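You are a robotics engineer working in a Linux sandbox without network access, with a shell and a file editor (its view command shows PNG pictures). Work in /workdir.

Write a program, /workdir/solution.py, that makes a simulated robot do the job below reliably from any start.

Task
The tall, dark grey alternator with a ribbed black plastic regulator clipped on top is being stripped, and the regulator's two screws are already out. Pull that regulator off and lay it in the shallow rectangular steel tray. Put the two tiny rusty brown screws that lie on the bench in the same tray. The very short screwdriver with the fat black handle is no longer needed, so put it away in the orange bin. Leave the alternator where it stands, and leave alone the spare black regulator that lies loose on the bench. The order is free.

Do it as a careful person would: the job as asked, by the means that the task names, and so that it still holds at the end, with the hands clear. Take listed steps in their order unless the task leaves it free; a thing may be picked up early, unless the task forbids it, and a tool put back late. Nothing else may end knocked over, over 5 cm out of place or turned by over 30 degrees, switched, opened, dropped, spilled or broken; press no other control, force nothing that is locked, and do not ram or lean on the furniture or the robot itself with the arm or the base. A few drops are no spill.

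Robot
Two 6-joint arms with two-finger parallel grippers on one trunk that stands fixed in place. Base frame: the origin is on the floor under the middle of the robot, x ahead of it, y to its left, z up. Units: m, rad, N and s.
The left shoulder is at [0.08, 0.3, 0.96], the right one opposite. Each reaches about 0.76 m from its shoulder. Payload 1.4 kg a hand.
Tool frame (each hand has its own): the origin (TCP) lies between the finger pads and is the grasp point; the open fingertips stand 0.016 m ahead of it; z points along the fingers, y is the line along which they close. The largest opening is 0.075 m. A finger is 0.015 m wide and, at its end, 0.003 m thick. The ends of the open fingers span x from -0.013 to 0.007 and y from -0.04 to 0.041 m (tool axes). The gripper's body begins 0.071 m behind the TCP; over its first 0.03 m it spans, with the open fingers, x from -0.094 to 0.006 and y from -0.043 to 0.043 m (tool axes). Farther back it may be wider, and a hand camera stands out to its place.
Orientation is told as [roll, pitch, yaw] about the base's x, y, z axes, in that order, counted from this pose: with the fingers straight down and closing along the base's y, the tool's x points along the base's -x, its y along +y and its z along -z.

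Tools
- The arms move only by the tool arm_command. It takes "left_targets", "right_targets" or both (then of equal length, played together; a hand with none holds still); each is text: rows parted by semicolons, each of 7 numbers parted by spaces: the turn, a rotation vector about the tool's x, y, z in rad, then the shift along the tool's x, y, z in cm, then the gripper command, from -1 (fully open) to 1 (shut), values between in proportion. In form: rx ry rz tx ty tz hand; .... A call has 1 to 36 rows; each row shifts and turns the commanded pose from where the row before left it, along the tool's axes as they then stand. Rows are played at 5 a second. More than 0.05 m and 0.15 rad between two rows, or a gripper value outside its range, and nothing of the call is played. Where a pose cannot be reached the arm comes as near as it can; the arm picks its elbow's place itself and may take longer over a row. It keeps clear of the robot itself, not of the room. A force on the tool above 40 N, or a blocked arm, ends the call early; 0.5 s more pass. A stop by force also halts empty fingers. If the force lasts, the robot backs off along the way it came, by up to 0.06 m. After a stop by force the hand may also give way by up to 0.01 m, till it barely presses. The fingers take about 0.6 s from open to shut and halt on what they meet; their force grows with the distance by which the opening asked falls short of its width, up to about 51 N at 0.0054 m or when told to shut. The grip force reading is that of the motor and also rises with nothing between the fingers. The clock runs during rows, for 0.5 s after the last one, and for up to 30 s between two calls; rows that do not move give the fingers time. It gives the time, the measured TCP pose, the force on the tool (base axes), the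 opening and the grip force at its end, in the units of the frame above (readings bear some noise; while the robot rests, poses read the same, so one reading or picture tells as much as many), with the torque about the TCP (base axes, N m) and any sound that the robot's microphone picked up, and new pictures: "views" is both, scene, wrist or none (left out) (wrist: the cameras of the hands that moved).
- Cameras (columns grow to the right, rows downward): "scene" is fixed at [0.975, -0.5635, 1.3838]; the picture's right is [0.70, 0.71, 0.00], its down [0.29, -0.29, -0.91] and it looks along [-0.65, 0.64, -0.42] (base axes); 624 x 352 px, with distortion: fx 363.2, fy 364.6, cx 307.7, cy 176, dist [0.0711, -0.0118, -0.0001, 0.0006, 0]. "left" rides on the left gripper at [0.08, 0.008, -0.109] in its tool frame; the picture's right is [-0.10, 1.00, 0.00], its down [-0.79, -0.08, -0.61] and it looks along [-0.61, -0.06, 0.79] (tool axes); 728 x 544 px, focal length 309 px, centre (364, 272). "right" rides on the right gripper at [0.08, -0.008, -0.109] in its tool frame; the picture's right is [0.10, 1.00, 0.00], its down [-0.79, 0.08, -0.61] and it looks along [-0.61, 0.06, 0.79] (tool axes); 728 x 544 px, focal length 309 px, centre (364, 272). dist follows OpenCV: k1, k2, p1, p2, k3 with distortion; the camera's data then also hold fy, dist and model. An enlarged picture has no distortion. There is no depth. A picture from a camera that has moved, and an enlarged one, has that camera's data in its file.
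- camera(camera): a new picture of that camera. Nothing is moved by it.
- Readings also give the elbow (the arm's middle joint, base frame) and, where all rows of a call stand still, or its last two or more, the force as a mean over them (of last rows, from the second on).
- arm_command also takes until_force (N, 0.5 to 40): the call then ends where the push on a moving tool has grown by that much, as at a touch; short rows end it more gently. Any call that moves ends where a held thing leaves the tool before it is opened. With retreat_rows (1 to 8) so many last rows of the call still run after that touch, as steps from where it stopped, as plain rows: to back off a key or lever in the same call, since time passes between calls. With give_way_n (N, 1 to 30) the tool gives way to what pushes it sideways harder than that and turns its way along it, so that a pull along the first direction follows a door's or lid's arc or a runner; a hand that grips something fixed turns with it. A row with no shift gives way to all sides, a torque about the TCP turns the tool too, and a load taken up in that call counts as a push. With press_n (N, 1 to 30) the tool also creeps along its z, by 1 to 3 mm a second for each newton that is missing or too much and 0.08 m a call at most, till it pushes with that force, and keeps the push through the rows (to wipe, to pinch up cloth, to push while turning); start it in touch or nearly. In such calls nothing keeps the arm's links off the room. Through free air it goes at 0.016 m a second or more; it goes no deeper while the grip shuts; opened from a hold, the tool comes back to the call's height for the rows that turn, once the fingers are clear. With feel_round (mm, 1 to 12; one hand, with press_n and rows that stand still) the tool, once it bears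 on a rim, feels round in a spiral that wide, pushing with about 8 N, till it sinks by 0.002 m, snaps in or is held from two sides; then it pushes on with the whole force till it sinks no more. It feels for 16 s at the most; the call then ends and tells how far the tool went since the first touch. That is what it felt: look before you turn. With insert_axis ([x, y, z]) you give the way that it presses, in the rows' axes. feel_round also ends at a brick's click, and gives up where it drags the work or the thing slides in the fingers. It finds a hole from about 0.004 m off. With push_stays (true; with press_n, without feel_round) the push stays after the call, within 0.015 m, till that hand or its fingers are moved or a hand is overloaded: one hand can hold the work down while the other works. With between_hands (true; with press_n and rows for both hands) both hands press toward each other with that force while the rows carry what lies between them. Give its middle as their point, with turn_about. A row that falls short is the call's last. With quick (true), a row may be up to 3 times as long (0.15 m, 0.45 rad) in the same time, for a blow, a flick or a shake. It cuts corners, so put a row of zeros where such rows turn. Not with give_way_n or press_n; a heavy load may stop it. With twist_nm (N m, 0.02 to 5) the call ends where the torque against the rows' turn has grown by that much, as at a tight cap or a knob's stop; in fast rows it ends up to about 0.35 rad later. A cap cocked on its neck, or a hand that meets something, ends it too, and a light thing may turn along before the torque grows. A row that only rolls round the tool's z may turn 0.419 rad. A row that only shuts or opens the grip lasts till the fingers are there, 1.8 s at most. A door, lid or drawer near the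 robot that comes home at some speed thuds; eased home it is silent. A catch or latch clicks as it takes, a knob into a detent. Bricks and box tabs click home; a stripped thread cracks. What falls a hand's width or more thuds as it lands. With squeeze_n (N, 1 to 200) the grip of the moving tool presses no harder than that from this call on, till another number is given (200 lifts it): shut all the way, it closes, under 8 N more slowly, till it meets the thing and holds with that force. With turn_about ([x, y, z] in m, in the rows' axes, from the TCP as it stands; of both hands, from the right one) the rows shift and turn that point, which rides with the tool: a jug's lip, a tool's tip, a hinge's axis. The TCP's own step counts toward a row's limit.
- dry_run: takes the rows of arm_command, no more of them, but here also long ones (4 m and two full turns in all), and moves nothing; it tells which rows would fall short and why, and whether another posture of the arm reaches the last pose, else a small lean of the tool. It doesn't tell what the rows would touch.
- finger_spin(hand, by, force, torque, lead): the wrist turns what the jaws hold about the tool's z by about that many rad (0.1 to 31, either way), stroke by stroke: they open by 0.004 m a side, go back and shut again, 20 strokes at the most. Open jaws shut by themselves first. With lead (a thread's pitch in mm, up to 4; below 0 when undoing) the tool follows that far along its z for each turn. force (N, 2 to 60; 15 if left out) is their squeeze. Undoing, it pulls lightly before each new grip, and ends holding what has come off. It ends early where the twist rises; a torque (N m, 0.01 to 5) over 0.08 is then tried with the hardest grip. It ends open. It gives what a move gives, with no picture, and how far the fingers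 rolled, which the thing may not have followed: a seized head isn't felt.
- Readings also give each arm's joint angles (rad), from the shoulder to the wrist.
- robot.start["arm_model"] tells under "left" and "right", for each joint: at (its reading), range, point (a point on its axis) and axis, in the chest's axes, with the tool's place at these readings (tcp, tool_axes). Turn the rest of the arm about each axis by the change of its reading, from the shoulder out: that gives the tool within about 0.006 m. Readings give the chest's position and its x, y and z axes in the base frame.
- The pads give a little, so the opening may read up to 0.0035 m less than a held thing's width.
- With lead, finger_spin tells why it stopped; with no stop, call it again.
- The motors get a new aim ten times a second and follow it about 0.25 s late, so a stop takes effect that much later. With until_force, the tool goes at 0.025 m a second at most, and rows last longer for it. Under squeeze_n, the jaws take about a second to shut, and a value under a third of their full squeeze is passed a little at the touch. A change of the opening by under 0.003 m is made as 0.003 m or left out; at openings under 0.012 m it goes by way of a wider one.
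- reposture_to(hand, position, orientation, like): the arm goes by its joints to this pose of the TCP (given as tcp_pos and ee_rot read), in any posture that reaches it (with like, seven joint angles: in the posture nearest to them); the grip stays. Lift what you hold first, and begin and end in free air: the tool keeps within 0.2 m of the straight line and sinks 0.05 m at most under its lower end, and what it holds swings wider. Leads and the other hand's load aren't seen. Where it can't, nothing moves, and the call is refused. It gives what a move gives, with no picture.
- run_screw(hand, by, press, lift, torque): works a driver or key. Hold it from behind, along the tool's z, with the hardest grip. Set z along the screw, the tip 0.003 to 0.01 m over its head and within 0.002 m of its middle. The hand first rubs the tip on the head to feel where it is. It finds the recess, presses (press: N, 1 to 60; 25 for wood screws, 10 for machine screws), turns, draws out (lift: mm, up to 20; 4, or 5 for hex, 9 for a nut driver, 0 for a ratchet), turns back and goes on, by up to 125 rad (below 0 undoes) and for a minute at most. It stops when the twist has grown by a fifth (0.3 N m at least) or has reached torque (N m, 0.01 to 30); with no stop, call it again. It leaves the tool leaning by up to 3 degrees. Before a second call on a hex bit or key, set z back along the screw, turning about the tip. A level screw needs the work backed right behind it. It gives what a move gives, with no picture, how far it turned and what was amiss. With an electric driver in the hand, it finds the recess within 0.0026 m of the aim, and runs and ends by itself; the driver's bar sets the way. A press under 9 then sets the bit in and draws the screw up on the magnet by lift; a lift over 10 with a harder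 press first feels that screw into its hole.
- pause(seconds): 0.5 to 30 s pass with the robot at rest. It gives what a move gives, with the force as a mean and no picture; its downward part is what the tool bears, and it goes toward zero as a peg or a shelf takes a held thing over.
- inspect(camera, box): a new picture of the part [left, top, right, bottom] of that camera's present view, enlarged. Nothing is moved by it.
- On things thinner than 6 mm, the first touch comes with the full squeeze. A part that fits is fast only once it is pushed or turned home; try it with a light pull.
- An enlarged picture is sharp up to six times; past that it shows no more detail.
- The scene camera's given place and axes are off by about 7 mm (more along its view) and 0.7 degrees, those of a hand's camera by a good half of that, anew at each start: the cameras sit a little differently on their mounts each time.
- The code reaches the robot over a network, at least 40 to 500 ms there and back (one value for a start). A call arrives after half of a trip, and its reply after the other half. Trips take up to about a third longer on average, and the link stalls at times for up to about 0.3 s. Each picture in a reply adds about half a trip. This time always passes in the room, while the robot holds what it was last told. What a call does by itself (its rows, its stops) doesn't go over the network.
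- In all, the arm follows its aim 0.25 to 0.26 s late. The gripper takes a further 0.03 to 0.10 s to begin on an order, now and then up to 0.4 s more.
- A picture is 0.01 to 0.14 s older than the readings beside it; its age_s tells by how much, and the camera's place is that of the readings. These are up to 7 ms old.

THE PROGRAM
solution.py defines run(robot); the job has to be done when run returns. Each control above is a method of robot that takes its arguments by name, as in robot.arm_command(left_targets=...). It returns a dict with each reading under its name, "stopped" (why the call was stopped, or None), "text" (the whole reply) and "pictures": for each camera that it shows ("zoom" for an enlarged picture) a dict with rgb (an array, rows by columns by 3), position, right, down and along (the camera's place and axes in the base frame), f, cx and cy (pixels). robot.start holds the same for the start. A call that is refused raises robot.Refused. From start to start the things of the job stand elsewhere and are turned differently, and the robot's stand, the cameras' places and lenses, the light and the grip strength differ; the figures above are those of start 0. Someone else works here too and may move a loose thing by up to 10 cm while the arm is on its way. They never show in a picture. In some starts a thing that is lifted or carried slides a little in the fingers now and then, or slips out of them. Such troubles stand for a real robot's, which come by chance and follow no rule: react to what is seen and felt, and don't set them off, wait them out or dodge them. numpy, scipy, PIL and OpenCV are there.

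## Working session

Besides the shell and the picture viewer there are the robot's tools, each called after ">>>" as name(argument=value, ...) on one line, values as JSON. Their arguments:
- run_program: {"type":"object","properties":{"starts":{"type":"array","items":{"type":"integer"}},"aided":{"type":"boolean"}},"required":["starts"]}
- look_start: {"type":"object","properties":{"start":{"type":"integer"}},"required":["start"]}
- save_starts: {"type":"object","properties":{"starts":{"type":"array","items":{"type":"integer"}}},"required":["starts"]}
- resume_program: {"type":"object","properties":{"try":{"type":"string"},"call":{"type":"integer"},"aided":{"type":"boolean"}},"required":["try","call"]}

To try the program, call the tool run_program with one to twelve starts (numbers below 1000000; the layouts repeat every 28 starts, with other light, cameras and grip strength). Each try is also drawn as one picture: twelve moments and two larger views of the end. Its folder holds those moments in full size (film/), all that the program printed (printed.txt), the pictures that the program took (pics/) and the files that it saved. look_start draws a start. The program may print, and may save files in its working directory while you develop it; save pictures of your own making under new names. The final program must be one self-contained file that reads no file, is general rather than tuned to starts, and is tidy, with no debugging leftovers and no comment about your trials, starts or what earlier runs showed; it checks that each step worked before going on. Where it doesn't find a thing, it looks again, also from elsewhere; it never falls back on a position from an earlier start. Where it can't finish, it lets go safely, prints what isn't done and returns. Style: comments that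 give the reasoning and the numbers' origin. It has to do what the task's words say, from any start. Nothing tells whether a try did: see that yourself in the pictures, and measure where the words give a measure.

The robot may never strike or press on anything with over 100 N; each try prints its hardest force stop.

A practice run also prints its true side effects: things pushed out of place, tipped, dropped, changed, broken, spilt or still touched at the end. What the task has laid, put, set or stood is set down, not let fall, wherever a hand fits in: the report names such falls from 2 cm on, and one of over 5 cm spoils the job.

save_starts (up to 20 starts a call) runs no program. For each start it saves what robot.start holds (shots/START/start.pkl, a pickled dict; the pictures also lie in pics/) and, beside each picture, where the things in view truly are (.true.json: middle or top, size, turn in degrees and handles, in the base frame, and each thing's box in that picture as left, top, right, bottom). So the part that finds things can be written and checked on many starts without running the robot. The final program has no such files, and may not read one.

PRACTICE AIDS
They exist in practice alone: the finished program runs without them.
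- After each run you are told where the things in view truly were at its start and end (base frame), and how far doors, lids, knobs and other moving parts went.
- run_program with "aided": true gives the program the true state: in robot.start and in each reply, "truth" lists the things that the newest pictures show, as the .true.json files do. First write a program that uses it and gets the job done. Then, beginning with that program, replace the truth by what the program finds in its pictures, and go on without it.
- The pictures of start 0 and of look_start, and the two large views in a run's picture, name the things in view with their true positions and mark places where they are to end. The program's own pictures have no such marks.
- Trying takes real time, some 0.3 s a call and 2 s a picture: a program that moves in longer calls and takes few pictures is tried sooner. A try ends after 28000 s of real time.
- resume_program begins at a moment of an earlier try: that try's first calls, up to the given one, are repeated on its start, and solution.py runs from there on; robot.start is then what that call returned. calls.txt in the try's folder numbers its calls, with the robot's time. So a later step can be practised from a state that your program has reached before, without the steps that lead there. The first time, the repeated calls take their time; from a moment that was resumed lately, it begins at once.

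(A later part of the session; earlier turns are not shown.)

>>> run_program(starts=[2,3,4])

```text
start 2: the program ran to its end; ended at 732 s after 371 calls; force stops 0; side effects: none; picture: runs/014_start2/film.png
truly, at the start (base frame, m): worn regulator middle [0.498, 0.036, 1.022], turned -78.0 degrees; steel parts tray top [0.51, -0.125, 0.883], turned 0.0 degrees; steel parts tray middle [0.51, -0.125, 0.891], turned 0.0 degrees; regulator screw middle [0.42, -0.05, 0.886], turned -90.0 degrees; stubby screwdriver middle [0.545, 0.237, 0.896], turned -90.0 degrees; orange parts bin middle [0.49, -0.25, 0.915], turned 0.0 degrees; red test lead middle [0.401, 0.185, 0.831]; black test lead middle [0.401, 0.154, 0.806]; red tool tin middle [0.471, 0.413, 0.892], turned -19.0 degrees; red test probe middle [0.434, 0.151, 0.885], turned -22.0 degrees; cross bit middle [0.463, 0.424, 0.89], turned -105.0 degrees; cross-peen hammer middle [0.46, -0.535, 0.894], turned -102.0 degrees; multimeter dial middle [0.553, 0.312, 0.915], turned to 0.0 degrees (shut -100.0, open 100.0); red tin lid middle [0.491, 0.469, 0.892], turned to 180.0 degrees (shut 0.0, open 180.0); digital multimeter middle [0.562, 0.313, 0.901], turned -86.0 degrees; black test probe middle [0.469, 0.089, 0.885], turned -26.0 degrees
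truly, at the end (base frame, m): worn regulator middle [0.527, -0.127, 0.898], turned -91.0 degrees; steel parts tray top [0.51, -0.125, 0.883], turned 0.0 degrees; regulator screw middle [0.464, -0.108, 0.89], turned -142.0 degrees; steel parts tray middle [0.51, -0.125, 0.891], turned 0.0 degrees; regulator screw middle [0.465, -0.137, 0.89], turned -124.0 degrees; stubby screwdriver middle [0.476, -0.252, 0.899], turned -98.0 degrees; orange parts bin middle [0.49, -0.25, 0.915], turned 0.0 degrees; red tool tin middle [0.471, 0.413, 0.892], turned -19.0 degrees; cross bit middle [0.463, 0.424, 0.89], turned -105.0 degrees; multimeter dial middle [0.553, 0.312, 0.915], turned to 0.0 degrees (shut -100.0, open 100.0); cross-peen hammer middle [0.46, -0.535, 0.894], turned -102.0 degrees; digital multimeter middle [0.562, 0.313, 0.901], turned -86.0 degrees; red tin lid middle [0.491, 0.469, 0.892], turned to 180.0 degrees (shut 0.0, open 180.0); wrench socket middle [0.637, 0.263, 1.07], turned to 0.5 degrees (shut 0.0, open 360.0); black test probe middle [0.469, 0.089, 0.885], turned -26.0 degrees; black test lead middle [0.401, 0.154, 0.806]
truly, parts that move: multimeter dial turns from -100 (shut) to 100 (open) degrees: 0 at the start, 0 to 0 on the way, 0 at the end; red tin lid turns from 0 (shut) to 180 (open) degrees: 180 at the start, 180 to 180 on the way, 180 at the end; wrench socket turns from 0 (shut) to 360 (open) degrees: 0 at the start, 0 to 0.8 on the way, 0.5 at the end; yellow hold button slides from 0 (shut) to 2 (open) mm: -0 at the start, -0 to -0 on the way, -0 at the end; wrench trigger slides from 0 (shut) to 7 (open) mm: -0 at the start, -0 to -0 on the way, -0 at the end; battery release button slides from 0 (shut) to 2 (open) mm: -0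 at the start, -0 to -0 on the way, -0 at the end; wrench direction switch slides from -3 (shut) to 3 (open) mm: -3 at the start, -3 to -3 on the way, -3 at the end; small bench drawer slides from 0 (shut) to 320 (open) mm: 0 at the start, 0 to 0 on the way, 0 at the end
Not done: the regulator is not in the steel tray: the regulator on the alternator was not found.

start 3: the program ran to its end; ended at 768 s after 427 calls; force stops 0; side effects: none; picture: runs/014_start3/film.png
truly, at the start (base frame, m): worn regulator middle [0.598, 0.086, 1.022], turned -78.0 degrees; steel parts tray top [0.61, -0.075, 0.883], turned 0.0 degrees; steel parts tray middle [0.61, -0.075, 0.891], turned 0.0 degrees; stubby screwdriver middle [0.645, 0.287, 0.896], turned -90.0 degrees; orange parts bin middle [0.59, -0.2, 0.915], turned 0.0 degrees; red test lead middle [0.501, 0.235, 0.831]; black test lead middle [0.501, 0.204, 0.806]; red test probe middle [0.534, 0.201, 0.885], turned -22.0 degrees; cross-peen hammer middle [0.56, -0.485, 0.894], turned -102.0 degrees; red tool tin middle [0.571, 0.463, 0.892], turned -19.0 degrees; black test probe middle [0.569, 0.139, 0.885], turned -26.0 degrees; cross bit middle [0.563, 0.474, 0.89], turned -105.0 degrees; multimeter dial middle [0.653, 0.362, 0.915], turned to 0.0 degrees (shut -100.0, open 100.0); digital multimeter middle [0.662, 0.363, 0.901], turned -86.0 degrees; red tin lid middle [0.591, 0.519, 0.892], turned to 180.0 degrees (shut 0.0, open 180.0); spare regulator middle [0.687, 0.216, 0.894], turned -138.0 degrees
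truly, at the end (base frame, m): worn regulator middle [0.637, -0.091, 0.898], turned -109.0 degrees; steel parts tray top [0.617, -0.087, 0.883], turned -11.0 degrees; steel parts tray middle [0.617, -0.087, 0.891], turned -11.0 degrees; regulator screw middle [0.565, -0.082, 0.888], turned -92.0 degrees; stubby screwdriver middle [0.581, -0.189, 0.899], turned -96.0 degrees; orange parts bin middle [0.584, -0.183, 0.915], turned -11.0 degrees; red test probe middle [0.534, 0.201, 0.885], turned -22.0 degrees; red test lead middle [0.501, 0.235, 0.831]; cross-peen hammer middle [0.56, -0.485, 0.894], turned -102.0 degrees; black test lead middle [0.501, 0.204, 0.806]; black test probe middle [0.569, 0.139, 0.885], turned -26.0 degrees; red tool tin middle [0.571, 0.463, 0.892], turned -19.0 degrees; cross bit middle [0.563, 0.474, 0.89], turned -105.0 degrees; multimeter dial middle [0.653, 0.362, 0.915], turned to 0.0 degrees (shut -100.0, open 100.0); dirty alternator middle [0.625, 0.092, 0.956], turned -78.0 degrees; digital multimeter middle [0.662, 0.363, 0.901], turned -86.0 degrees
truly, parts that move: multimeter dial turns from -100 (shut) to 100 (open) degrees: 0 at the start, 0 to 0 on the way, 0 at the end; red tin lid turns from 0 (shut) to 180 (open) degrees: 180 at the start, 180 to 180 on the way, 180 at the end; small bench drawer slides from 0 (shut) to 320 (open) mm: 0 at the start, 0 to 0 on the way, 0 at the end; wrench socket turns from 0 (shut) to 360 (open) degrees: 0 at the start, 0 to 0 on the way, 0 at the end; wrench direction switch slides from -3 (shut) to 3 (open) mm: -3 at the start, -3 to -3 on the way, -3 at the end; yellow hold button slides from 0 (shut) to 2 (open) mm: -0 at the start, -0 to -0 on the way, -0 at the end; battery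 release button slides from 0 (shut) to 2 (open) mm: -0 at the start, -0 to -0 on the way, -0 at the end; wrench trigger slides from 0 (shut) to 7 (open) mm: -0 at the start, -0 to -0 on the way, -0 at the end

start 4: the program crashed; ended at 143 s after 53 calls; force stops 0; side effects: none; picture: runs/014_start4/film.png
truly, at the start (base frame, m): worn regulator middle [0.498, -0.014, 1.022], turned -78.0 degrees; regulator screw middle [0.403, -0.118, 0.886], turned -170.0 degrees; steel parts tray middle [0.51, -0.175, 0.891], turned 0.0 degrees; stubby screwdriver middle [0.545, 0.187, 0.896], turned -90.0 degrees; orange parts bin middle [0.49, -0.3, 0.915], turned 0.0 degrees; red tool tin middle [0.471, 0.363, 0.892], turned -19.0 degrees; red test lead middle [0.401, 0.135, 0.831]; red tin lid middle [0.491, 0.419, 0.892], turned to 180.0 degrees (shut 0.0, open 180.0); black test lead middle [0.401, 0.104, 0.806]; red test probe middle [0.434, 0.101, 0.885], turned -22.0 degrees; cross-peen hammer middle [0.46, -0.585, 0.894], turned -102.0 degrees; multimeter dial middle [0.553, 0.262, 0.915], turned to 0.0 degrees (shut -100.0, open 100.0); digital multimeter middle [0.562, 0.263, 0.901], turned -86.0 degrees; small bench drawer middle [0.544, -0.275, 0.753], slid to 0.0 (shut 0.0, open 0.32); black test probe middle [0.469, 0.039, 0.885], turned -26.0 degrees; short brown hose middle [0.591, 0.437, 0.886]
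truly, at the end (base frame, m): worn regulator middle [0.498, -0.014, 1.022], turned -78.0 degrees; steel parts tray top [0.51, -0.175, 0.883], turned 0.0 degrees; regulator screw middle [0.403, -0.118, 0.886], turned -170.0 degrees; steel parts tray middle [0.51, -0.175, 0.891], turned 0.0 degrees; regulator screw middle [0.401, -0.184, 0.886], turned -21.0 degrees; stubby screwdriver middle [0.545, 0.187, 0.896], turned -90.0 degrees; orange parts bin middle [0.49, -0.3, 0.915], turned 0.0 degrees; red test probe middle [0.434, 0.101, 0.885], turned -22.0 degrees; dirty alternator middle [0.525, -0.008, 0.956], turned -78.0 degrees; black test probe middle [0.469, 0.039, 0.885], turned -26.0 degrees; spare regulator middle [0.587, 0.116, 0.894], turned -138.0 degrees; wrench socket middle [0.637, 0.213, 1.07], turned to 0.0 degrees (shut 0.0, open 360.0); wrench trigger middle [0.666, 0.105, 1.02], slid to -0.0 (shut 0.0, open 0.007); red test lead middle [0.401, 0.135, 0.831]; wrench direction switch middle [0.669, 0.083, 1.038], slid to -0.003 (shut -0.003, open 0.003); cordless impact wrench middle [0.669, 0.093, 1.013], turned 105.0 degrees
truly, parts that move: red tin lid turns from 0 (shut) to 180 (open) degrees: 180 at the start, 180 to 180 on the way, 180 at the end; multimeter dial turns from -100 (shut) to 100 (open) degrees: 0 at the start, 0 to 0 on the way, 0 at the end; small bench drawer slides from 0 (shut) to 320 (open) mm: 0 at the start, 0 to 0 on the way, 0 at the end; wrench socket turns from 0 (shut) to 360 (open) degrees: 0 at the start, 0 to 0 on the way, 0 at the end; yellow hold button slides from 0 (shut) to 2 (open) mm: -0 at the start, -0 to -0 on the way, -0 at the end; wrench trigger slides from 0 (shut) to 7 (open) mm: -0 at the start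, -0 to -0 on the way, -0 at the end; wrench direction switch slides from -3 (shut) to 3 (open) mm: -3 at the start, -3 to -3 on the way, -3 at the end; red spray button slides from 0 (shut) to 2 (open) mm: -0 at the start, -0 to -0 on the way, -0 at the end
Traceback (most recent call last):
  File "solution.py", line 1410, in run
    job.prepare()
    ~~~~~~~~~~~^^
  File "solution.py", line 1127, in prepare
    self.locate([thing])
    ~~~~~~~~~~~^^^^^^^^^
  File "solution.py", line 1223, in locate
    raise Trouble(f"the {forms[0].name} was not found")
<run_path>.Trouble: the orange bin was not found
```

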